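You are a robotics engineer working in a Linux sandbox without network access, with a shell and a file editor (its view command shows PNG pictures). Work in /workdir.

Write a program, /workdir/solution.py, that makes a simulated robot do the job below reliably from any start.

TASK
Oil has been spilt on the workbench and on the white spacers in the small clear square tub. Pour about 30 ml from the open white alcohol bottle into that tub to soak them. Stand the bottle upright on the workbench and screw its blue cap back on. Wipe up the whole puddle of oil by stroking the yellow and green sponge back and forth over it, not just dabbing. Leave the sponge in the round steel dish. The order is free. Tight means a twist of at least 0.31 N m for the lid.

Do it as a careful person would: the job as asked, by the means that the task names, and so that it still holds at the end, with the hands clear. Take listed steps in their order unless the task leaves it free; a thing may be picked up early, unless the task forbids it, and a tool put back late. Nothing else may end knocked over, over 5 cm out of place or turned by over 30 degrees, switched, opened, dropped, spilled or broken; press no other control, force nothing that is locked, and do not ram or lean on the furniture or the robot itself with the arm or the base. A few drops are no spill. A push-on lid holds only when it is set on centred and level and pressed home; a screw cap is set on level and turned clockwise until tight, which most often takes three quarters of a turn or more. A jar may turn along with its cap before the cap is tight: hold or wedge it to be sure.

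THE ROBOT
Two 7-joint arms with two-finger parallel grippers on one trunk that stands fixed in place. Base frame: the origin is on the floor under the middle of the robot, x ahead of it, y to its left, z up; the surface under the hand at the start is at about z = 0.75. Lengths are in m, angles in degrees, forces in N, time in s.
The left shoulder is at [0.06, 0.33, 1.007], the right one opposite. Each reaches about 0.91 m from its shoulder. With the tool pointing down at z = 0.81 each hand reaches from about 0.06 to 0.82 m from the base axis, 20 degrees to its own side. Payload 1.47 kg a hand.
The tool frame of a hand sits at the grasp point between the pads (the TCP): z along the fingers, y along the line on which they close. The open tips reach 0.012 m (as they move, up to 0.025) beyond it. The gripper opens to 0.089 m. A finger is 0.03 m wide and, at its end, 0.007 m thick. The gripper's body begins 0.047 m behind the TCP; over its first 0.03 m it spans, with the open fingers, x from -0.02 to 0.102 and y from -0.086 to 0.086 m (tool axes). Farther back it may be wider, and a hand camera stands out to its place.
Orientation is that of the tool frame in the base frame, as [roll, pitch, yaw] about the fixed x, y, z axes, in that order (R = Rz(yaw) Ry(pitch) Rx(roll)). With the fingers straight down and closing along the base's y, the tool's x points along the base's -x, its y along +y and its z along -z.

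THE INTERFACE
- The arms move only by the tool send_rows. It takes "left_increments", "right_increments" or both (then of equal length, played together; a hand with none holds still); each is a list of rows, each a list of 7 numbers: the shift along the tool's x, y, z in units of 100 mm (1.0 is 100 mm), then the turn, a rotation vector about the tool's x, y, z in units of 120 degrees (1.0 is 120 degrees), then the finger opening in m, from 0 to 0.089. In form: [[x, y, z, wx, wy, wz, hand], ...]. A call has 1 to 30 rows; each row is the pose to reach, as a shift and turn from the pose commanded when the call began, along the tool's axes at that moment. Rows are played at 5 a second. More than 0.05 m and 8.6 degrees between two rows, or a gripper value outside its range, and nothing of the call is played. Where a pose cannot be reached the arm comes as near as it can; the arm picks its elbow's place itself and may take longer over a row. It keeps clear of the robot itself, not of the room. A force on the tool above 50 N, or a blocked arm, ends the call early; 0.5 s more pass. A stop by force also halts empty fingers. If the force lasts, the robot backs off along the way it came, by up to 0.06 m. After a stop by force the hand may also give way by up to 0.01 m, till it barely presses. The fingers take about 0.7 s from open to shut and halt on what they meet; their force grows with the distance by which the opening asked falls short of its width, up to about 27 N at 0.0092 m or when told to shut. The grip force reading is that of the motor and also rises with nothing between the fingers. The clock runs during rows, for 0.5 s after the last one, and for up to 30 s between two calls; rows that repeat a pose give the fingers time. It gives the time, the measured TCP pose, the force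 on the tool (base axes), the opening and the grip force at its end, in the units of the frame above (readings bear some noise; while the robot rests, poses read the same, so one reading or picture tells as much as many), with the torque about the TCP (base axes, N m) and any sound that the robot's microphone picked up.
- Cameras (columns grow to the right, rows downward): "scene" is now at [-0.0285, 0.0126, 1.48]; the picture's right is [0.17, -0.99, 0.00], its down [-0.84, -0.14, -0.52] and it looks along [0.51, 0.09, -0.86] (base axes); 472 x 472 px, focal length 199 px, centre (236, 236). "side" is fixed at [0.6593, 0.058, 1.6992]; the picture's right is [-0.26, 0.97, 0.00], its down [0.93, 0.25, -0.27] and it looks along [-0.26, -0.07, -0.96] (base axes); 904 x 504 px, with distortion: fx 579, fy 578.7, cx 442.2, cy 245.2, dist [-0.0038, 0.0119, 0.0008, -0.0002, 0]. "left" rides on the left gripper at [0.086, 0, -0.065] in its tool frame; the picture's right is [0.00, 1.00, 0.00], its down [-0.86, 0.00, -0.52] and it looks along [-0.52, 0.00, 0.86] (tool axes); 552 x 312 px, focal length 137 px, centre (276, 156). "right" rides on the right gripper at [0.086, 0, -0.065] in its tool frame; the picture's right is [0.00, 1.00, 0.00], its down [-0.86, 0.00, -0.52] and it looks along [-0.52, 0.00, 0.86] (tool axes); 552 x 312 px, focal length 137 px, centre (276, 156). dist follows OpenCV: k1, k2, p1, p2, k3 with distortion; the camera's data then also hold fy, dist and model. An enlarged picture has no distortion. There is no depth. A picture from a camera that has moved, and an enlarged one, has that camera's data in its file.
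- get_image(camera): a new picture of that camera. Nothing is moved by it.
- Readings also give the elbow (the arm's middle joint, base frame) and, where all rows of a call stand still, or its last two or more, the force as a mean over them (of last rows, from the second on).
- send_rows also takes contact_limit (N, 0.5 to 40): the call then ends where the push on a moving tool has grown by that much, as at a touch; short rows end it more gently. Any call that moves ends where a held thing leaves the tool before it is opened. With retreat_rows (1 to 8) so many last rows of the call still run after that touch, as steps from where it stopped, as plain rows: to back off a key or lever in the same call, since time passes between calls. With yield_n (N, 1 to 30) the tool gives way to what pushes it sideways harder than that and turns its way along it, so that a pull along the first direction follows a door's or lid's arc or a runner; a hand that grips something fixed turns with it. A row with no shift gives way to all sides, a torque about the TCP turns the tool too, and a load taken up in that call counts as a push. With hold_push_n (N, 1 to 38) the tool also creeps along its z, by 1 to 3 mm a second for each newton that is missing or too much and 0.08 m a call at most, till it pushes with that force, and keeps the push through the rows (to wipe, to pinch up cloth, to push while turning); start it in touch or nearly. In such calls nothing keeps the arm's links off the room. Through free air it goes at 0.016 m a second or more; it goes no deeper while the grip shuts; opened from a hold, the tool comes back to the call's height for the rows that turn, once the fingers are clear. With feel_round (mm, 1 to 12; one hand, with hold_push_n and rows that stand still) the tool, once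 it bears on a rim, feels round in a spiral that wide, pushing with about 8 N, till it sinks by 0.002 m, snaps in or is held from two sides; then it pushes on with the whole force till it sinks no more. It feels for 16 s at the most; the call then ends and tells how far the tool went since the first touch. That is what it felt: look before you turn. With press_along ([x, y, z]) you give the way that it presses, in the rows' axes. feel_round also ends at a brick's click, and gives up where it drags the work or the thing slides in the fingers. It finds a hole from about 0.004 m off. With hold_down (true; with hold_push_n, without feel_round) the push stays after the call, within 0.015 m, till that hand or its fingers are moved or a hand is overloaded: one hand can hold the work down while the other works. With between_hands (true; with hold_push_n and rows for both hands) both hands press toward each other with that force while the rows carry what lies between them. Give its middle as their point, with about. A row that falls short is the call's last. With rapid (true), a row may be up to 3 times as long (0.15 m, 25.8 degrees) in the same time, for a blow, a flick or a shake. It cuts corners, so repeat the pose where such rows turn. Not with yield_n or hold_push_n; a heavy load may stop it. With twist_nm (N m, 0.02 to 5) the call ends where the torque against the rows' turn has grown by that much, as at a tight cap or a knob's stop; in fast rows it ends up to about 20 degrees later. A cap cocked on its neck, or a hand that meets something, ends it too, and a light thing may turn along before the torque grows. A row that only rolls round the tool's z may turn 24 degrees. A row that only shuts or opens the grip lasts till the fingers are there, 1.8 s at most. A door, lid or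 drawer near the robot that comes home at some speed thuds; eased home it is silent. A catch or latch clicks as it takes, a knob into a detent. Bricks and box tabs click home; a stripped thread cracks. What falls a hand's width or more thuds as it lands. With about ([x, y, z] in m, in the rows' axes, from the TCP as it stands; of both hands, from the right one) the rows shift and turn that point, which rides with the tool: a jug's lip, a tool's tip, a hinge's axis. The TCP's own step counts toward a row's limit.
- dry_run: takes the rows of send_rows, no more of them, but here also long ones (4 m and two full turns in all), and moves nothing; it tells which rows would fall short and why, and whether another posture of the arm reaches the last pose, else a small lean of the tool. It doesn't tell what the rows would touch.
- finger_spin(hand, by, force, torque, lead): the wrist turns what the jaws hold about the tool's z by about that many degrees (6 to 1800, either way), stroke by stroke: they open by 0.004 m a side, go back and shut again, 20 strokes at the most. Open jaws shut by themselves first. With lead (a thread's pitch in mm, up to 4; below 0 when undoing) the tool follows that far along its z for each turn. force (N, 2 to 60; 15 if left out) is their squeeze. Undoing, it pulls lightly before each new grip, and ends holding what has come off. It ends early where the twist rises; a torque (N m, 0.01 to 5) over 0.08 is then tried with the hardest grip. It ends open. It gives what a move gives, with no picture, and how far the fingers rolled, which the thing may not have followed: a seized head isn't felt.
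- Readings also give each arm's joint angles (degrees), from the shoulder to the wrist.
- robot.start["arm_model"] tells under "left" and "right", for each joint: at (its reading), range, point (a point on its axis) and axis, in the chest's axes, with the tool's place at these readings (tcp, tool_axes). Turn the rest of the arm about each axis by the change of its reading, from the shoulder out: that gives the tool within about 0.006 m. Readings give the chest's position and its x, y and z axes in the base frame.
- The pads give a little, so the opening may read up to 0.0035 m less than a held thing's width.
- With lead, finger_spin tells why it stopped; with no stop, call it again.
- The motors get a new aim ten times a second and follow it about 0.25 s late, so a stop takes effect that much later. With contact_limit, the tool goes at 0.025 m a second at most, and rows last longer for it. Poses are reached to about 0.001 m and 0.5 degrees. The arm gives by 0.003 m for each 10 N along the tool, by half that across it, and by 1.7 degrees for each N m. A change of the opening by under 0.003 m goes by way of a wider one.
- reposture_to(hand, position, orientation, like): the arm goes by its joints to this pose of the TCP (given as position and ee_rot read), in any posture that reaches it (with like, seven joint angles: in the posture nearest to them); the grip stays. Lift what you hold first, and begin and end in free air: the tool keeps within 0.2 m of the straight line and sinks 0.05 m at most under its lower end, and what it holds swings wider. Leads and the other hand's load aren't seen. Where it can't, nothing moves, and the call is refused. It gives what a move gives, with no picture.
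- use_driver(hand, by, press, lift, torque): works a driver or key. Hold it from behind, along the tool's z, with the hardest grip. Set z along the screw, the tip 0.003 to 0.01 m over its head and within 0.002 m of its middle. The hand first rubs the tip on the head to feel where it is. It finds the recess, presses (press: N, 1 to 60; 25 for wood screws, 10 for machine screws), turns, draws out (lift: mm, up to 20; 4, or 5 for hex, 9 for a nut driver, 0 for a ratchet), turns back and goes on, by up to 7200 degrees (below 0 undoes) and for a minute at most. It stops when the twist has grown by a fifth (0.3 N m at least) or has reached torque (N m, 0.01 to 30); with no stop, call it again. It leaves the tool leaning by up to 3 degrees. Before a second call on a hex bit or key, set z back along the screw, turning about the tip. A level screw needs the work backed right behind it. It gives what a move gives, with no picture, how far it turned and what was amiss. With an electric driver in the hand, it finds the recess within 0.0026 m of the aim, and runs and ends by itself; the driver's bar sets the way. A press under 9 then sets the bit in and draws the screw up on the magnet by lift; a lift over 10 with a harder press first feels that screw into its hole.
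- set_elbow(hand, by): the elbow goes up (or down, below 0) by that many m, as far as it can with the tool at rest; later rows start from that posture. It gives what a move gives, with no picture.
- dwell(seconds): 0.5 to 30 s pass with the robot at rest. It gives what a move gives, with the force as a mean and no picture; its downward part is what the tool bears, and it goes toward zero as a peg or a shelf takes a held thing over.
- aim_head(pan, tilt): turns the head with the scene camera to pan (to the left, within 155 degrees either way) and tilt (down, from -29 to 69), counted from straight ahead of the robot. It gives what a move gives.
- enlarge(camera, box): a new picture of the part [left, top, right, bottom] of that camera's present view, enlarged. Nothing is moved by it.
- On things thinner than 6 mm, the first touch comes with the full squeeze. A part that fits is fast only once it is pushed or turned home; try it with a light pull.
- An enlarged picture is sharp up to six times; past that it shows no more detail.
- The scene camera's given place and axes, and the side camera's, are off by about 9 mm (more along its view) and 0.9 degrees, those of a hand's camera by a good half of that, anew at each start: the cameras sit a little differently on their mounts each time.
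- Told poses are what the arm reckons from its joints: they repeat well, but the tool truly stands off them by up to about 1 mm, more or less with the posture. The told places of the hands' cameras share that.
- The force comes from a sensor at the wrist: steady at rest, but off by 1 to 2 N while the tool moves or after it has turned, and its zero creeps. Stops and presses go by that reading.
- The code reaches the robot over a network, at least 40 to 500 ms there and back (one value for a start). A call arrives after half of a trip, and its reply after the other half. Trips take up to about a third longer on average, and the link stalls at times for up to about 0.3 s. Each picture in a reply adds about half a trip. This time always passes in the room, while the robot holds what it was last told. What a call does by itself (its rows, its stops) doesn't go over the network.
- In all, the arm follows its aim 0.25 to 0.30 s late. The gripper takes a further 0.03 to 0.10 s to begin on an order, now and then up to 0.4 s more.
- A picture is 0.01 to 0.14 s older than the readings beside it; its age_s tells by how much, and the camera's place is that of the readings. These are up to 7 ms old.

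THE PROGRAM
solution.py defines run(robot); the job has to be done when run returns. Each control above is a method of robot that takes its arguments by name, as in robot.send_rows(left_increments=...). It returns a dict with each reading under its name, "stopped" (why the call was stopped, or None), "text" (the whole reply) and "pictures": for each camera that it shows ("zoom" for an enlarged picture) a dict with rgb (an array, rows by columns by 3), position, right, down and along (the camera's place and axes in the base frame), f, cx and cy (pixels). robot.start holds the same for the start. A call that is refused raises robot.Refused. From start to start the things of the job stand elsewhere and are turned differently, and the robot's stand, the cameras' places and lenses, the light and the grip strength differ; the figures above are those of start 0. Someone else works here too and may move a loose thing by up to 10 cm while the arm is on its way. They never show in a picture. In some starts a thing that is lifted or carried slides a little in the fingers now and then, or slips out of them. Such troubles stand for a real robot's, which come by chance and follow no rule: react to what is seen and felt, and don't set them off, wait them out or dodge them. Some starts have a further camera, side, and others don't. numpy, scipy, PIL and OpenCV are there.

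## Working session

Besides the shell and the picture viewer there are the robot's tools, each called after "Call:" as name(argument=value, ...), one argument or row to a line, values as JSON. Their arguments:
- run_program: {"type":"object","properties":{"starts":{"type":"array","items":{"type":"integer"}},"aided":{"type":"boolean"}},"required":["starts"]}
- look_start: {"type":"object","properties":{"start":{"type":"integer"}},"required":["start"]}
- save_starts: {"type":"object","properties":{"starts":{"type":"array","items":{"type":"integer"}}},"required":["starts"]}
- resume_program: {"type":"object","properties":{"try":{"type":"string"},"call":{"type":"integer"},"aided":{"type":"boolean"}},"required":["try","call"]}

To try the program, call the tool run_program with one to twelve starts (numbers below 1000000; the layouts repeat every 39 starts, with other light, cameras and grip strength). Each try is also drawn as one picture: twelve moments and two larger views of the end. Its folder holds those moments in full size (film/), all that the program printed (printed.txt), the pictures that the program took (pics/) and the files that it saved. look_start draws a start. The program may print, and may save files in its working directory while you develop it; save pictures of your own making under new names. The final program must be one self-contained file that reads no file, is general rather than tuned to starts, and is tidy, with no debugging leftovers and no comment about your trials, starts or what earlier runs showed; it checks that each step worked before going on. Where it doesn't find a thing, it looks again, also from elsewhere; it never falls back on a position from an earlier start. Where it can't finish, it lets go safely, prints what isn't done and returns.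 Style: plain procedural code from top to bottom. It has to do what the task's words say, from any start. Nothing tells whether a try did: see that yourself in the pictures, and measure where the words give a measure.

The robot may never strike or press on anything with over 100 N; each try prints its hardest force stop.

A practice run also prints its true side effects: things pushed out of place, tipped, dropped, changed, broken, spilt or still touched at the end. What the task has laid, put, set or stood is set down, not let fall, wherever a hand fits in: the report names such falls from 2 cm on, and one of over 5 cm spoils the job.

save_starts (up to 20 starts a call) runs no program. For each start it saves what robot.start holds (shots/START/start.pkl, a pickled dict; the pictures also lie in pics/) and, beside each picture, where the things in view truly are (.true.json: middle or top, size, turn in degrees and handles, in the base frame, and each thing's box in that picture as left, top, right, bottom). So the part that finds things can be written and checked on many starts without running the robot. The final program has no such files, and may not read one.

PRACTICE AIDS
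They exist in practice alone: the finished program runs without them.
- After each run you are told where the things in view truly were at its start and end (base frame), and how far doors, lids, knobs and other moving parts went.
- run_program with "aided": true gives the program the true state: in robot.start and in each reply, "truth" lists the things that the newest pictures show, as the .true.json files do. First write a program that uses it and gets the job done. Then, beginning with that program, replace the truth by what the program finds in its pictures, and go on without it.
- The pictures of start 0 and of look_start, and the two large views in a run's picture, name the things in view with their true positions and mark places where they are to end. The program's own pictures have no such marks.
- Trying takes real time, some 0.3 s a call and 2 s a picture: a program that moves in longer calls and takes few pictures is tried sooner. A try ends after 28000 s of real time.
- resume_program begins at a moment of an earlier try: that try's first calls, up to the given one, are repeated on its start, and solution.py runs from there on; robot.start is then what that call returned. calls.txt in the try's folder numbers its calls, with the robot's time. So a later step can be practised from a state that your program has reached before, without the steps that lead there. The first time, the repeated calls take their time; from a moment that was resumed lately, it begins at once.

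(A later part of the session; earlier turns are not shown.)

Call:
run_program(
  starts=[11,32,38,15],
)

```text
start 11: the program ran to its end; ended at 326 s after 142 calls; force stops 0; side effects: none; picture: runs/023_start11/film.png
truly, at the start (base frame, m): alcohol bottle middle [0.399, 0.103, 0.824], turned -70.0 degrees; small tub middle [0.377, 0.351, 0.771], turned 58.0 degrees; workbench top [0.72, -0.15, 0.75], turned -90.0 degrees; sponge middle [0.441, -0.317, 0.766]; steel parts dish middle [0.582, -0.069, 0.765], turned 8.0 degrees; lid middle [0.41, 0.04, 0.758], turned -90.0 degrees; checker button middle [0.632, 0.272, 0.768], slid to -0.0 (shut 0.0, open 0.002); bench scale tare button middle [0.624, 0.08, 0.769], slid to -0.0 (shut 0.0, open 0.002); pack checker middle [0.666, 0.272, 0.769], turned -90.0 degrees; bench scale middle [0.71, 0.135, 0.759], turned -90.0 degrees
truly, at the end (base frame, m): alcohol bottle middle [0.495, 0.139, 0.824], turned -70.0 degrees; small tub middle [0.377, 0.351, 0.771], turned 58.0 degrees; workbench top [0.72, -0.15, 0.75], turned -90.0 degrees; sponge middle [0.583, -0.068, 0.78]; steel parts dish middle [0.582, -0.068, 0.765], turned 8.0 degrees; checker button middle [0.632, 0.272, 0.768], slid to -0.0 (shut 0.0, open 0.002); pack checker middle [0.666, 0.272, 0.769], turned -90.0 degrees; wire offcut middle [0.635, -0.31, 0.751], turned -69.0 degrees; wire offcut middle [0.664, -0.226, 0.751], turned -33.0 degrees; green motor driver board middle [0.7, -0.305, 0.775], turned -90.0 degrees; bench scale tare button middle [0.624, 0.08, 0.769], slid to -0.0 (shut 0.0, open 0.002); charger switch middle [0.692, 0.363, 0.772], slid to 0.0 (shut 0.0, open 0.01); sprung jaw of the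 board holder middle [0.7, -0.343, 0.769], slid to 0.0038 (shut 0.0, open 0.014); board holder middle [0.7, -0.305, 0.763], turned -90.0 degrees; bench scale middle [0.71, 0.135, 0.759], turned -90.0 degrees; lid middle [0.41, 0.04, 0.758], turned -90.0 degrees
truly, parts that move: checker button slides from 0 (shut) to 2 (open) mm: -0 at the start, -0 to -0 on the way, -0 at the end; bench scale tare button slides from 0 (shut) to 2 (open) mm: -0 at the start, -0 to -0 on the way, -0 at the end; sprung jaw of the board holder slides from 0 (shut) to 14 (open) mm: 3.8 at the start, 3.8 to 3.8 on the way, 3.8 at the end; rotary tool switch slides from 0 (shut) to 10 (open) mm: 0 at the start, 0 to 0 on the way, 0 at the end; charger switch slides from 0 (shut) to 10 (open) mm: 0 at the start, 0 to 0 on the way, 0 at the end; top drawer unit drawer slides from 0 (shut) to 455 (open) mm: 0 at the start, 0 to 0 on the way, 0 at the end; soldering station switch slides from 0 (shut) to 10 (open) mm: 0 at the start, 0 to 0 on the way, 0 at the end; brass insert slides from 0 (shut) to 6 (open) mm: 0 at the start, 0 to 0 on the way, 0 at the end
Not done: screwing the cap on (the right hand does not reach [0.38 0.07 0.94]).

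start 32: the program ran to its end; ended at 333 s after 145 calls; force stops 0; side effects: none; picture: runs/023_start32/film.png
truly, at the start (base frame, m): alcohol bottle middle [0.503, -0.081, 0.824], turned -51.0 degrees; small tub middle [0.444, 0.318, 0.771], turned 96.0 degrees; workbench top [0.67, -0.2, 0.75], turned -90.0 degrees; sponge middle [0.379, -0.467, 0.766]; steel parts dish middle [0.54, -0.271, 0.765], turned 175.0 degrees; lid middle [0.36, -0.01, 0.758], turned -90.0 degrees; bench scale tare button middle [0.574, 0.03, 0.769], slid to -0.0 (shut 0.0, open 0.002); green motor driver board middle [0.65, -0.355, 0.775], turned -90.0 degrees; nylon spacer middle [0.457, 0.307, 0.76], turned 96.0 degrees; checker button middle [0.582, 0.222, 0.768], slid to -0.0 (shut 0.0, open 0.002); nylon spacer middle [0.442, 0.318, 0.76], turned 96.0 degrees; board holder middle [0.65, -0.355, 0.763], turned -90.0 degrees; sprung jaw of the board holder middle [0.65, -0.393, 0.769], slid to 0.0038 (shut 0.0, open 0.014); nylon spacer middle [0.455, 0.331, 0.76], turned 96.0 degrees; pack checker middle [0.616, 0.222, 0.769], turned -90.0 degrees
truly, at the end (base frame, m): alcohol bottle middle [0.484, 0.151, 0.824], turned -31.0 degrees; small tub middle [0.444, 0.318, 0.771], turned 96.0 degrees; workbench top [0.67, -0.2, 0.75], turned -90.0 degrees; sponge middle [0.543, -0.267, 0.787]; steel parts dish middle [0.54, -0.271, 0.765], turned 175.0 degrees; checker button middle [0.582, 0.222, 0.768], slid to -0.0 (shut 0.0, open 0.002); pack checker middle [0.616, 0.222, 0.769], turned -90.0 degrees; nylon spacer middle [0.457, 0.307, 0.76], turned 96.0 degrees; charger switch middle [0.642, 0.313, 0.772], slid to 0.0 (shut 0.0, open 0.01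); nylon spacer middle [0.442, 0.318, 0.76], turned 96.0 degrees; nylon spacer middle [0.455, 0.331, 0.76], turned 96.0 degrees; wire offcut middle [0.614, -0.276, 0.751], turned -33.0 degrees; green motor driver board middle [0.65, -0.355, 0.775], turned -90.0 degrees; soldering iron middle [0.771, -0.22, 0.792], turned -90.0 degrees; board holder middle [0.65, -0.355, 0.763], turned -90.0 degrees; pack charger middle [0.661, 0.35, 0.769], turned -90.0 degrees
truly, parts that move: bench scale tare button slides from 0 (shut) to 2 (open) mm: -0 at the start, -0 to -0 on the way, -0 at the end; checker button slides from 0 (shut) to 2 (open) mm: -0 at the start, -0 to -0 on the way, -0 at the end; sprung jaw of the board holder slides from 0 (shut) to 14 (open) mm: 3.8 at the start, 3.8 to 3.8 on the way, 3.8 at the end; brass wool slides from 0 (shut) to 10 (open) mm: -0 at the start, -0 to -0 on the way, -0 at the end; rotary tool switch slides from 0 (shut) to 10 (open) mm: 0 at the start, 0 to 0 on the way, 0 at the end; charger switch slides from 0 (shut) to 10 (open) mm: 0 at the start, 0 to 0 on the way, 0 at the end; soldering station switch slides from 0 (shut) to 10 (open) mm: 0 at the start, 0 to 0 on the way, 0 at the end; heat dial turns from 0 (shut) to 180 (open) degrees: 0 at the start, 0 to 0 on the way, 0 at the end
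Not done: screwing the cap on (the right hand does not reach [0.38 0.08 0.94]).

start 38: the program ran to its end; ended at 256 s after 115 calls; force stops 0; side effects: none; picture: runs/023_start38/film.png
truly, at the start (base frame, m): alcohol bottle middle [0.591, 0.189, 0.824], turned 171.0 degrees; small tub middle [0.629, 0.506, 0.771], turned -73.0 degrees; workbench top [0.82, -0.1, 0.75], turned -90.0 degrees; sponge middle [0.541, -0.372, 0.766]; steel parts dish middle [0.558, -0.177, 0.765], turned -49.0 degrees; lid middle [0.51, 0.09, 0.758], turned -90.0 degrees; bench scale tare button middle [0.724, 0.13, 0.769], slid to -0.0 (shut 0.0, open 0.002); checker button middle [0.732, 0.322, 0.768], slid to -0.0 (shut 0.0, open 0.002); nylon spacer middle [0.621, 0.491, 0.76], turned -73.0 degrees
truly, at the end (base frame, m): alcohol bottle middle [0.521, 0.212, 0.824], turned 171.0 degrees; small tub middle [0.629, 0.506, 0.771], turned -73.0 degrees; workbench top [0.82, -0.1, 0.75], turned -90.0 degrees; sponge middle [0.561, -0.175, 0.785]; steel parts dish middle [0.558, -0.177, 0.765], turned -49.0 degrees; lid middle [0.521, 0.212, 0.894], turned -124.0 degrees; checker button middle [0.732, 0.322, 0.768], slid to -0.0 (shut 0.0, open 0.002); bench scale tare button middle [0.724, 0.13, 0.769], slid to -0.0 (shut 0.0, open 0.002); green motor driver board middle [0.8, -0.255, 0.775], turned -90.0 degrees; pack checker middle [0.766, 0.322, 0.769], turned -90.0 degrees; sprung jaw of the board holder middle [0.8, -0.293, 0.769], slid to 0.0038 (shut 0.0, open 0.014); nylon spacer middle [0.621, 0.491, 0.76], turned -73.0 degrees; board holder middle [0.8, -0.255, 0.763], turned -90.0 degrees; rotary tool switch middle [0.766, -0.443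, 0.79], slid to 0.0 (shut 0.0, open 0.01); bench scale middle [0.81, 0.185, 0.759], turned -90.0 degrees; nylon spacer middle [0.631, 0.506, 0.76], turned -73.0 degrees
truly, parts that move: bench scale tare button slides from 0 (shut) to 2 (open) mm: -0 at the start, -0 to -0 on the way, -0 at the end; checker button slides from 0 (shut) to 2 (open) mm: -0 at the start, -0 to -0 on the way, -0 at the end; sprung jaw of the board holder slides from 0 (shut) to 14 (open) mm: 3.8 at the start, 3.8 to 3.8 on the way, 3.8 at the end; rotary tool switch slides from 0 (shut) to 10 (open) mm: 0 at the start, 0 to 0 on the way, 0 at the end; charger switch slides from 0 (shut) to 10 (open) mm: 0 at the start, 0 to 0 on the way, 0 at the end; top drawer unit drawer slides from 0 (shut) to 455 (open) mm: 0 at the start, 0 to 0 on the way, 0 at the end; sanding drum turns from 0 (shut) to 360 (open) degrees: -0 at the start, -0 to -0 on the way, -0 at the end
Not done: pouring 30 ml into the tub (the right hand does not reach [0.59 0.27 0.91]).

start 15: the program ran to its end; ended at 413 s after 168 calls; force stops 0; side effects: alcohol/cap on the floor; picture: runs/023_start15/film.png
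truly, at the start (base frame, m): alcohol bottle middle [0.526, 0.019, 0.824], turned 37.0 degrees; small tub middle [0.398, 0.176, 0.771], turned -173.0 degrees; workbench top [0.72, -0.2, 0.75], turned -90.0 degrees; sponge middle [0.467, -0.211, 0.766]; steel parts dish middle [0.564, -0.376, 0.765], turned 171.0 degrees; lid middle [0.41, -0.01, 0.758], turned -90.0 degrees; nylon spacer middle [0.398, 0.174, 0.76], turned -173.0 degrees; nylon spacer middle [0.385, 0.186, 0.76], turned -173.0 degrees; nylon spacer middle [0.409, 0.189, 0.76], turned -173.0 degrees; wire offcut middle [0.664, -0.276, 0.751], turned -33.0 degrees; bench scale tare button middle [0.624, 0.03, 0.769], slid to -0.0 (shut 0.0, open 0.002); wire offcut middle [0.635, -0.36, 0.751], turned -69.0 degrees; iron cord middle [0.717, -0.11, 0.757]; green motor driver board middle [0.7, -0.355, 0.775], turned -90.0 degrees; board holder middle [0.7, -0.355, 0.763], turned -90.0 degrees; sprung jaw of the board holder middle [0.7, -0.393, 0.769], slid to 0.0038 (shut 0.0, open 0.014)
truly, at the end (base frame, m): alcohol bottle middle [0.534, 0.152, 0.824], turned 45.0 degrees; small tub middle [0.398, 0.176, 0.771], turned -173.0 degrees; workbench top [0.72, -0.2, 0.75], turned -90.0 degrees; sponge middle [0.565, -0.375, 0.781]; steel parts dish middle [0.564, -0.376, 0.765], turned 172.0 degrees; checker button middle [0.632, 0.222, 0.768], slid to -0.0 (shut 0.0, open 0.002); nylon spacer middle [0.409, 0.189, 0.76], turned -173.0 degrees; pack checker middle [0.666, 0.222, 0.769], turned -90.0 degrees; nylon spacer middle [0.398, 0.174, 0.76], turned -173.0 degrees; nylon spacer middle [0.385, 0.186, 0.76], turned -173.0 degrees; charger switch middle [0.692, 0.313, 0.772], slid to 0.0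 (shut 0.0, open 0.01); wire offcut middle [0.664, -0.276, 0.751], turned -33.0 degrees; wire offcut middle [0.635, -0.36, 0.751], turned -69.0 degrees; green motor driver board middle [0.7, -0.355, 0.775], turned -90.0 degrees; board holder middle [0.7, -0.355, 0.763], turned -90.0 degrees; pack charger middle [0.711, 0.35, 0.769], turned -90.0 degrees
truly, parts that move: bench scale tare button slides from 0 (shut) to 2 (open) mm: -0 at the start, -0 to -0 on the way, -0 at the end; sprung jaw of the board holder slides from 0 (shut) to 14 (open) mm: 3.8 at the start, 3.8 to 3.8 on the way, 3.8 at the end; checker button slides from 0 (shut) to 2 (open) mm: -0 at the start, -0 to -0 on the way, -0 at the end; charger switch slides from 0 (shut) to 10 (open) mm: 0 at the start, 0 to 0 on the way, 0 at the end; top drawer unit drawer slides from 0 (shut) to 455 (open) mm: 0 at the start, 0 to 0 on the way, 0 at the end; heat dial turns from 0 (shut) to 180 (open) degrees: 0 at the start, 0 to 0 on the way, 0 at the end; rotary tool switch slides from 0 (shut) to 10 (open) mm: 0 at the start, 0 to 0 on the way, 0 at the end; brass insert slides from 0 (shut) to 6 (open) mm: 0 at the start, 0 to 0 on the way, 0 at the end
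Not done: screwing the cap on (the cap is nowhere to be seen).
```

```bash
cd /workdir && ls && wc -l parts/* && cat parts/a_motion.py
```

```text
__pycache__
data.py
dump.py
e1.py
e2.py
e3.py
e4.py
e5.py
e6.py
kin.py
lg.py
lib.py
mk.sh
mkr.py
mont.py
parts
pics
pourlog.sh
runs
shots
solution.py
start0
t1.py
t10.py
t11.py
t2.py
t3.py
t4.py
t5.py
t6.py
t7.py
t8.py
t9.py
v
  156 parts/a_motion.py
  123 parts/b_see.py
  111 parts/c_find.py
  109 parts/d_survey.py
   61 parts/dev.py
  197 parts/e_pour.py
  147 parts/f_cap.py
   10 parts/full.py
   11 parts/fullw.py
  165 parts/g_wipe.py
   42 parts/h_run.py
   13 parts/s1.py
   37 parts/s2.py
   15 parts/s3.py
   16 parts/s4.py
   13 parts/s5.py
   21 parts/s6.py
 1247 total
"""Soak the spacers in alcohol, cap the bottle, wipe up the oil and leave the sponge in the dish."""
import cv2
import numpy as np
from scipy import ndimage
from scipy.optimize import least_squares
from scipy.spatial.transform import Rotation

BENCH = 0.75
HIGH = 0.25
OPEN = 0.089
UP = np.array([0.0, 0.0, 1.0])
SIDE = {"left": 1, "right": -1}
SHOULDER = {"left": np.array([0.06, 0.33]), "right": np.array([0.06, -0.33])}

READING = {}
GRIP = {"left": OPEN, "right": OPEN}


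# ---------------------------------------------------------------- moving

def heed(reply):
    """Keep the readings of a reply."""
    READING.update(reply)
    return reply


def pose(hand):
    turn = Rotation.from_euler("xyz", READING[hand + "_ee_rot"], degrees=True)
    return np.array(READING[hand + "_position"], float), turn.as_matrix()


def above(xy, height):
    return np.array([xy[0], xy[1], BENCH + height])


def heading(yaw):
    return np.array([np.cos(np.radians(yaw)), np.sin(np.radians(yaw))])


def bearing(vector):
    return np.degrees(np.arctan2(vector[1], vector[0]))


def turned(axis, degrees):
    return Rotation.from_rotvec(np.radians(degrees) * np.asarray(axis, float)).as_matrix()


def tool(yaw, pitch=90):
    """Tool axes with the fingers heading along yaw and pitched down, the camera on top."""
    along = np.append(heading(yaw) * np.cos(np.radians(pitch)), -np.sin(np.radians(pitch)))
    across = np.append(heading(yaw - 90), 0.0)
    return np.column_stack([np.cross(across, along), across, along])


def arm_frames(hand, joints):
    """The tool pose, and a point and the axis of every joint, at these joint angles."""
    model = READING["arm_model"][hand]
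    axes, origin = np.eye(3), np.array(READING["chest position"], float)
    points, directions = [], []
    for point, axis, angle in zip(np.array(model["point"]), np.array(model["axis"]), joints - model["at"]):
        points.append(axes @ point + origin)
        directions.append(axes @ axis)
        turn = turned(axis, angle)
        origin = origin + axes @ (point - turn @ point)
        axes = axes @ turn
    return axes @ model["tcp"] + origin, axes @ np.transpose(model["tool_axes"]), np.array(points), np.array(directions)


def solve_arm(hand, position, axes, seed):
    """Joint angles near the seed that reach a pose, or None."""
    joints = np.array(seed, float)
    low, high = np.transpose(READING["arm_model"][hand]["range"])
    for _ in range(60):
        tip, tip_axes, points, directions = arm_frames(hand, joints)
        error = np.append(position - tip, 0.3 * Rotation.from_matrix(axes @ tip_axes.T).as_rotvec())
        if np.linalg.norm(error) < 5e-4:
            return joints
        jacobian = np.vstack([np.cross(directions, tip - points).T, 0.3 * directions.T])
        step = np.degrees(jacobian.T @ np.linalg.solve(jacobian @ jacobian.T + 1e-4 * np.eye(6), error))
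        joints = np.clip(joints + step * min(1, 15 / np.abs(step).max()), low + 3, high - 3)
    return None


def line(start, end, speed=0.2, spin=40):
    """The poses, five a second, of a straight move that eases in and out."""
    shift = end[0] - start[0]
    turn = Rotation.from_matrix(start[1].T @ end[1]).as_rotvec()
    rows = 5 * max(np.linalg.norm(shift) / speed, np.degrees(np.linalg.norm(turn)) / spin)
    steps = np.r_[0.5, np.ones(int(rows)), 0.4] if rows > 0.5 else np.ones(1)
    return [(start[0] + part * shift, start[1] @ Rotation.from_rotvec(part * turn).as_matrix())
            for part in np.cumsum(steps) / steps.sum()]


def play(robot, paths, **options):
    """Lead the hands through their lists of poses; tell why the robot stopped, if it did."""
    length = max(len(path) for path in paths.values())
    paths = {hand: [pose(hand)] + path + path[-1:] * (length - len(path)) for hand, path in paths.items()}
    for first in range(0, length, 30):
        rows = {}
        for hand, path in paths.items():
            origin, base = path[first]
            rows[hand + "_increments"] = [
                np.r_[10 * base.T @ (position - origin),
                      Rotation.from_matrix(base.T @ axes).as_rotvec(degrees=True) / 120, GRIP[hand]].tolist()
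                for position, axes in path[first + 1:first + 31]]
        if heed(robot.send_rows(**rows, **options))["stopped"]:
            break
    return READING["stopped"]


def move(robot, hand, position=None, axes=None, speed=0.2, spin=40, **options):
    now = pose(hand)
    goal = (now[0] if position is None else position, now[1] if axes is None else axes)
    return play(robot, {hand: line(now, goal, speed, spin)}, **options)


def set_fingers(robot, hand, opening):
    GRIP[hand] = opening
    play(robot, {hand: [pose(hand)] * 2})
    return READING[hand + "_width"]


def go_by_joints(robot, hand, joints, halvings=2):
    """Take up a posture; where the robot finds no way there, go by the posture halfway."""
    position, axes = arm_frames(hand, joints)[:2]
    try:
        heed(robot.reposture_to(hand=hand, position=position.tolist(), like=joints.tolist(),
                                orientation=Rotation.from_matrix(axes).as_euler("xyz", degrees=True).tolist()))
    except robot.Refused:
        halfway = (joints + READING[hand + "_joint angles"]) / 2
        if not halvings or arm_frames(hand, halfway)[0][2] < BENCH + 0.15:
            raise
        go_by_joints(robot, hand, halfway, halvings - 1)
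        go_by_joints(robot, hand, joints, halvings - 1)


def swing(robot, hand, position, axes, wrist=(0, 60, 0)):
    """Go to a pose in free air by the joints, elbow up and with the last three joints near wrist."""
    seed = [-SIDE[hand] * bearing(position[:2] - SHOULDER[hand]), 0, 0, 120, *wrist]
    joints = solve_arm(hand, position, axes, seed)
    if joints is None:
        raise RuntimeError(f"the {hand} hand does not reach {position.round(2)}")
    go_by_joints(robot, hand, joints)


def hover(robot, hand, xy, yaw):
    """Swing a hand that points down to a place high over xy."""
    roll = (yaw - bearing(xy - SHOULDER[hand]) + 180) % 360 - 180
    swing(robot, hand, above(xy, HIGH), tool(yaw), wrist=(0, 60, SIDE[hand] * roll))


def rise(robot, hand, height=HIGH):
    """Raise a hand straight up; a stop on the way, as when something leaves the fingers, does not end this."""
    for _ in range(3):
        if pose(hand)[0][2] < BENCH + height - 0.01:
            move(robot, hand, above(pose(hand)[0], height))
```

```bash
cd /workdir && cat parts/b_see.py parts/c_find.py
```

```text
# ---------------------------------------------------------------- seeing

HAND_EYE = np.array([0.086, 0.0, -0.065])
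HAND_VIEW = np.array([[0.0, -0.857, -0.516], [1.0, 0.0, 0.0], [0.0, -0.516, 0.857]])
TINTS = np.array([[1 / 3, 1 / 3, 1 / 3], [-1, 0, 1], [-0.5, 1, -0.5]]).T
LIGHT, BLUE, GREEN = range(3)
LENS = {}
WOOD = {"left": np.zeros(3), "right": np.zeros(3), "scene": np.zeros(3)}
MOUNT = {"left": np.zeros(6), "right": np.zeros(6), "scene": np.zeros(6)}


def remounted(picture, error):
    """The picture with its camera shifted and turned by error, given in the camera's axes."""
    axes = np.column_stack([picture["right"], picture["down"], picture["along"]])
    return dict(picture, eye=np.array(picture["position"]) + axes @ error[:3],
                axes=axes @ Rotation.from_rotvec(error[3:]).as_matrix())


def project(picture, points):
    local = (points - picture["eye"]) @ picture["axes"]
    return local[..., :2] / np.maximum(local[..., 2:], 1e-4) * picture["f"] + [picture["cx"] - 0.5, picture["cy"] - 0.5]


def unproject(picture, pixels, height):
    """Where the rays through these pixels meet the level at this height over the bench."""
    local = (pixels - np.array([picture["cx"] - 0.5, picture["cy"] - 0.5])) / picture["f"]
    rays = local @ picture["axes"][:, :2].T + picture["axes"][:, 2]
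    return picture["eye"][:2] + rays[..., :2] * (BENCH + height - picture["eye"][2]) / rays[..., 2:]


def look(robot, camera, point, reach):
    """A picture enlarged on what lies within reach of a point."""
    lens = LENS[camera]
    if camera != "scene":
        position, axes = pose(camera)
        lens = dict(lens, eye=position + axes @ HAND_EYE, axes=axes @ HAND_VIEW)
    size = np.array(lens["rgb"].shape[1::-1])
    depth = (point - lens["eye"]) @ lens["axes"][:, 2]
    span = np.round(size * np.clip(2 * reach * lens["f"] / (depth * size[1]), 1 / 6, 1))
    corner = np.round(np.clip(project(lens, point) - span / 2, 0, size - span))
    picture = robot.enlarge(camera=camera, box=[int(v) for v in (*corner, *(corner + span))])["pictures"]["zoom"]
    return remounted(dict(picture, camera=camera), MOUNT[camera])


def grid(centre, reach, step):
    """The x, y of the cells of a map round centre."""
    reach = np.broadcast_to(reach, 2)
    spans = [centre[i] + step * np.arange(-round(reach[i] / step), round(reach[i] / step) + 1) for i in (0, 1)]
    return np.dstack(np.meshgrid(*spans, indexing="ij"))


def raised(xy, height):
    return np.concatenate([xy, np.broadcast_to(BENCH + height, xy.shape[:-1])[..., None]], axis=-1)


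def sample(image, pixels):
    """The image at these pixels; not a number outside it."""
    flat = pixels.reshape(pixels.shape[0], -1, 2).astype(np.float32)
    values = cv2.remap(image.astype(np.float32), flat, None, cv2.INTER_LINEAR, borderValue=[np.nan] * 4)
    return values.reshape(pixels.shape[:-1] + image.shape[2:])


def tints(picture, xy, height=0.0):
    """How much lighter, bluer and greener than the bench's wood the picture is at these places."""
    return np.log(sample(picture["rgb"], project(picture, raised(xy, height))) + 4) @ TINTS - WOOD[picture["camera"]]


def blur(image, sigma):
    """Gaussian blur that leaves out what is not a number."""
    known = np.isfinite(image)
    weight = cv2.GaussianBlur(known.astype(np.float32), (0, 0), sigma)
    return cv2.GaussianBlur(np.where(known, image, 0).astype(np.float32), (0, 0), sigma) / np.maximum(weight, 1e-6)


def grain_matches(first, second, cells):
    """Pixels of two pictures that show the same bits of the bench's grain."""
    half, search = 24, 32
    maps = [tints(picture, cells)[..., LIGHT] for picture in (first, second)]
    grain = [np.clip(blur(m, 0.8) - blur(m, 3), -0.06, 0.06) * np.isfinite(m) for m in maps]
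    shared = ndimage.minimum_filter(np.isfinite(maps[0] + maps[1]), 2 * half)
    step = cells[1, 1] - cells[0, 0]
    pairs = []
    for i in range(half + search, cells.shape[0] - half - search, 2 * half):
        for j in range(half + search, cells.shape[1] - half - search, 2 * half):
            if not shared[i, j]:
                continue
            wide = half + search
            fit = cv2.matchTemplate(grain[1][i - wide:i + wide, j - wide:j + wide],
                                    grain[0][i - half:i + half, j - half:j + half], cv2.TM_CCOEFF_NORMED)
            a, b = np.unravel_index(fit.argmax(), fit.shape)
            if fit[a, b] > 0.55 and 0 < a < 2 * search and 0 < b < 2 * search:
                before, after = np.array([fit[a - 1, b], fit[a, b - 1]]), np.array([fit[a + 1, b], fit[a, b + 1]])
                peak = np.array([a, b]) - search + 0.5 * (after - before) / (2 * fit[a, b] - before - after + 1e-9)
                pairs.append([cells[i, j], cells[i, j] + peak * step])
    pairs = raised(np.reshape(pairs, (-1, 2, 2)), 0.0)
    return project(first, pairs[:, 0]), project(second, pairs[:, 1])


def fit_mounts(views, cells):
    """Find how each camera sits on its mount, so that all pictures agree on the bench's grain."""
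    def mounted(errors):
        return [remounted(view, errors.reshape(3, 6)[list(MOUNT).index(view["camera"])]) for view in views]

    def misfit(errors):
        pictures = mounted(errors)
        gaps = [unproject(pictures[a], first, 0) - unproject(pictures[b], second, 0) for a, b, first, second in matches]
        return np.append(np.vstack(gaps) / [0.0005, 0.001], errors / np.tile([0.006] * 3 + [0.01] * 3, 3))

    errors = np.concatenate(list(MOUNT.values()))
    for _ in range(2):
        pictures = mounted(errors)
        matches = [(a, b, *grain_matches(pictures[a], pictures[b], cells)) for a in range(len(views)) for b in range(a)]
        for loss in ("soft_l1", "cauchy"):
            errors = least_squares(misfit, errors, loss=loss, x_scale=0.01).x
    MOUNT.update(zip(MOUNT, errors.reshape(3, 6)))
    for camera in MOUNT:
        colours = [sample(blur(views[n]["rgb"], 5), pixels) for a, b, *pair in matches for n, pixels in zip((a, b), pair)
                   if views[n]["camera"] == camera and len(pixels)]
        WOOD[camera] = np.nanmedian(np.log(np.vstack(colours) + 4) @ TINTS, axis=0)
    gaps = np.linalg.norm(misfit(errors)[:-18].reshape(-1, 2), axis=1)
    return (gaps < 2).sum(), len(gaps), np.median(gaps)


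# ---------------------------------------------------------------- finding things

# Each thing's outlines, the top one first: height, half length, half width, corner radius.
OUTLINES = {"cap": [(0.016, 0.0147, 0.0147, 0.0147)],
            "bottle": [(0.148, 0.011, 0.011, 0.011)],
            "tub": [(0.041, 0.033, 0.033, 0.009), (0.001, 0.031, 0.031, 0.006)],
            "sponge": [(0.032, 0.0465, 0.0315, 0.006)],
            "dish": [(0.029, 0.0525, 0.0525, 0.0525)]}
SYMMETRY = {"cap": 1, "bottle": 1, "tub": 90, "sponge": 180, "dish": 1}
LEAST_FIT = {"cap": 0.6, "bottle": 0.56, "tub": 0.38, "sponge": 0.5, "dish": 0.37}


def outside(outline, offsets, yaw):
    """How far points at these offsets from a thing's middle lie outside its outline."""
    _, length, width, corner = outline
    over = np.abs(offsets @ turned(UP, yaw)[:2, :2]) - [length - corner, width - corner]
    return np.linalg.norm(np.maximum(over, 0), axis=-1) + np.minimum(over.max(axis=-1), 0) - corner


def edge_directions(image, faint):
    """Each edge's direction as a complex number of twice its angle, near unit length where the edge is clear."""
    slope = cv2.Sobel(image, -1, 0, 1) / 8 + 1j * cv2.Sobel(image, -1, 1, 0) / 8
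    slope = np.nan_to_num(slope).reshape(image.shape[:2] + (-1,))
    return (slope ** 2).sum(axis=2) / ((np.abs(slope) ** 2).sum(axis=2) + faint ** 2)


def outline_fits(name, picture, cells, yaws):
    """For the thing at each cell: how well the picture's edges run along its outlines, and at which of the yaws."""
    step = cells[1, 0, 0] - cells[0, 0, 0]
    fits = np.zeros((len(yaws),) + cells.shape[:2], np.float32)
    for outline in OUTLINES[name]:
        view = cv2.GaussianBlur(tints(picture, cells, outline[0]) * [1, 2, 2], (0, 0), 0.8)
        edges = edge_directions(view, 25 * step).astype(np.complex64)
        offsets = grid((0, 0), np.hypot(outline[1], outline[2]) + 0.004, step)
        for fit, yaw in zip(fits, yaws):
            distance = outside(outline, offsets, yaw)
            weight = np.exp(-0.5 * (distance / 0.001) ** 2)
            wanted = edge_directions(distance, 1e-6) * weight / weight.sum() / len(OUTLINES[name])
            for part in (np.real, np.imag):
                fit += cv2.filter2D(part(edges), -1, part(wanted), borderType=cv2.BORDER_CONSTANT)
    return fits.max(axis=0), np.take(yaws, fits.argmax(axis=0))


def outline_places(name, picture, cells, yaws):
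    """The places (fit, xy, yaw) where the thing's outlines fit, the best first."""
    fit, yaw = outline_fits(name, picture, cells, yaws)
    peaks = np.argwhere((fit == ndimage.maximum_filter(fit, 9)) & (fit > 0.85 * LEAST_FIT[name]))
    return sorted(((fit[i, j], cells[i, j], yaw[i, j]) for i, j in peaks), key=lambda place: -place[0])


def ring(xy, radius):
    return xy + radius * heading(np.arange(0, 360, 10)).T


def looks_right(name, picture, xy, yaw):
    """Whether the colours at a place are those of the thing."""
    outline = OUTLINES[name][0]
    cells = grid(xy, outline[1] + 0.025, 0.0015)
    distance = outside(outline, cells - xy, yaw)
    least, inner = np.nanpercentile(tints(picture, cells[distance < -0.002], outline[0]), [12, 50], axis=0)
    outer = np.nanmedian(tints(picture, cells[abs(distance - 0.018) < 0.006], outline[0]), axis=0)
    grey = 0.01 < inner[BLUE] < 0.26 and abs(inner[GREEN]) < 0.08
    if name == "cap":
        return least[BLUE] > 0.28 and inner[BLUE] > outer[BLUE] + 0.2 and inner[GREEN] < 0.2
    if name == "sponge":
        return least[GREEN] > 0.2 and outer[GREEN] < 0.1
    if name == "bottle":
        collar = np.max([tints(picture, ring(xy, 0.0135), h)[:, BLUE] for h in np.arange(0.127, 0.139, 0.002)], axis=0)
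        shoulder = np.nanmedian(tints(picture, ring(xy, 0.021), 0.11), axis=0)
        return grey and np.nanpercentile(collar, 70) > shoulder[BLUE] + 0.1 and shoulder[LIGHT] > 0
    if name == "tub":
        floor = tints(picture, cells[distance < -0.008], 0.016)[:, LIGHT]
        spacers = np.nanpercentile(floor, 96) - np.nanmedian(floor)
        return grey and inner[BLUE] > outer[BLUE] + 0.03 and spacers > 0.15
    return grey and inner[LIGHT] > -0.3 and least[BLUE] > -0.03


def spot(name, picture, centre, reach):
    """The place (fit, xy, yaw) of the thing in a picture, within reach of centre, or None."""
    for _, xy, yaw in outline_places(name, picture, grid(centre, reach + 0.05, 0.001), np.arange(0, SYMMETRY[name], 5))[:30]:
        if looks_right(name, picture, xy, yaw):
            yaws = yaw + np.arange(-3, 4) if SYMMETRY[name] > 1 else [0]
            for place in outline_places(name, picture, grid(xy, 0.07, 0.0004), yaws):
                if place[0] > LEAST_FIT[name] and np.linalg.norm(place[1] - xy) < 0.004:
                    return place
    return None


def bench_map(views, cells):
    """The tints of the bench's surface, as most of the pictures see it."""
    return np.nanmedian([tints(view, cells) for view in views], axis=0)


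def bare_wood(surface):
    """The cells of the largest stretch of bench on which nothing stands."""
    smooth = blur(surface, 1.5)
    wood = (np.abs(smooth + [0.1, 0.04, 0.005]) < [0.6, 0.125, 0.027]).all(axis=2) & np.isfinite(surface[..., 0])
    labels, _ = ndimage.label(ndimage.binary_opening(ndimage.binary_closing(wood), iterations=4))
    return labels == 1 + np.bincount(labels.ravel(), minlength=2)[1:].argmax()


def oil_patch(surface, bare):
    """The cells of the largest olive patch amid bare wood."""
    smooth = blur(surface, 1.2) - blur(np.where(bare[..., None], surface, np.nan), 20)
    olive = (smooth[..., GREEN] > 0.025) & (smooth[..., GREEN] < 0.15) & (np.abs(smooth[..., BLUE] + 0.1) < 0.15)
    labels, count = ndimage.label(ndimage.binary_closing(ndimage.binary_opening(olive, iterations=2), iterations=5))
    patches = [ndimage.binary_fill_holes(labels == n + 1) for n in range(count)]
    patches = [p for p in patches if bare[ndimage.binary_dilation(p, iterations=8) & ~p].mean() > 0.5]
    return max(patches, key=np.sum, default=np.zeros_like(bare))
```

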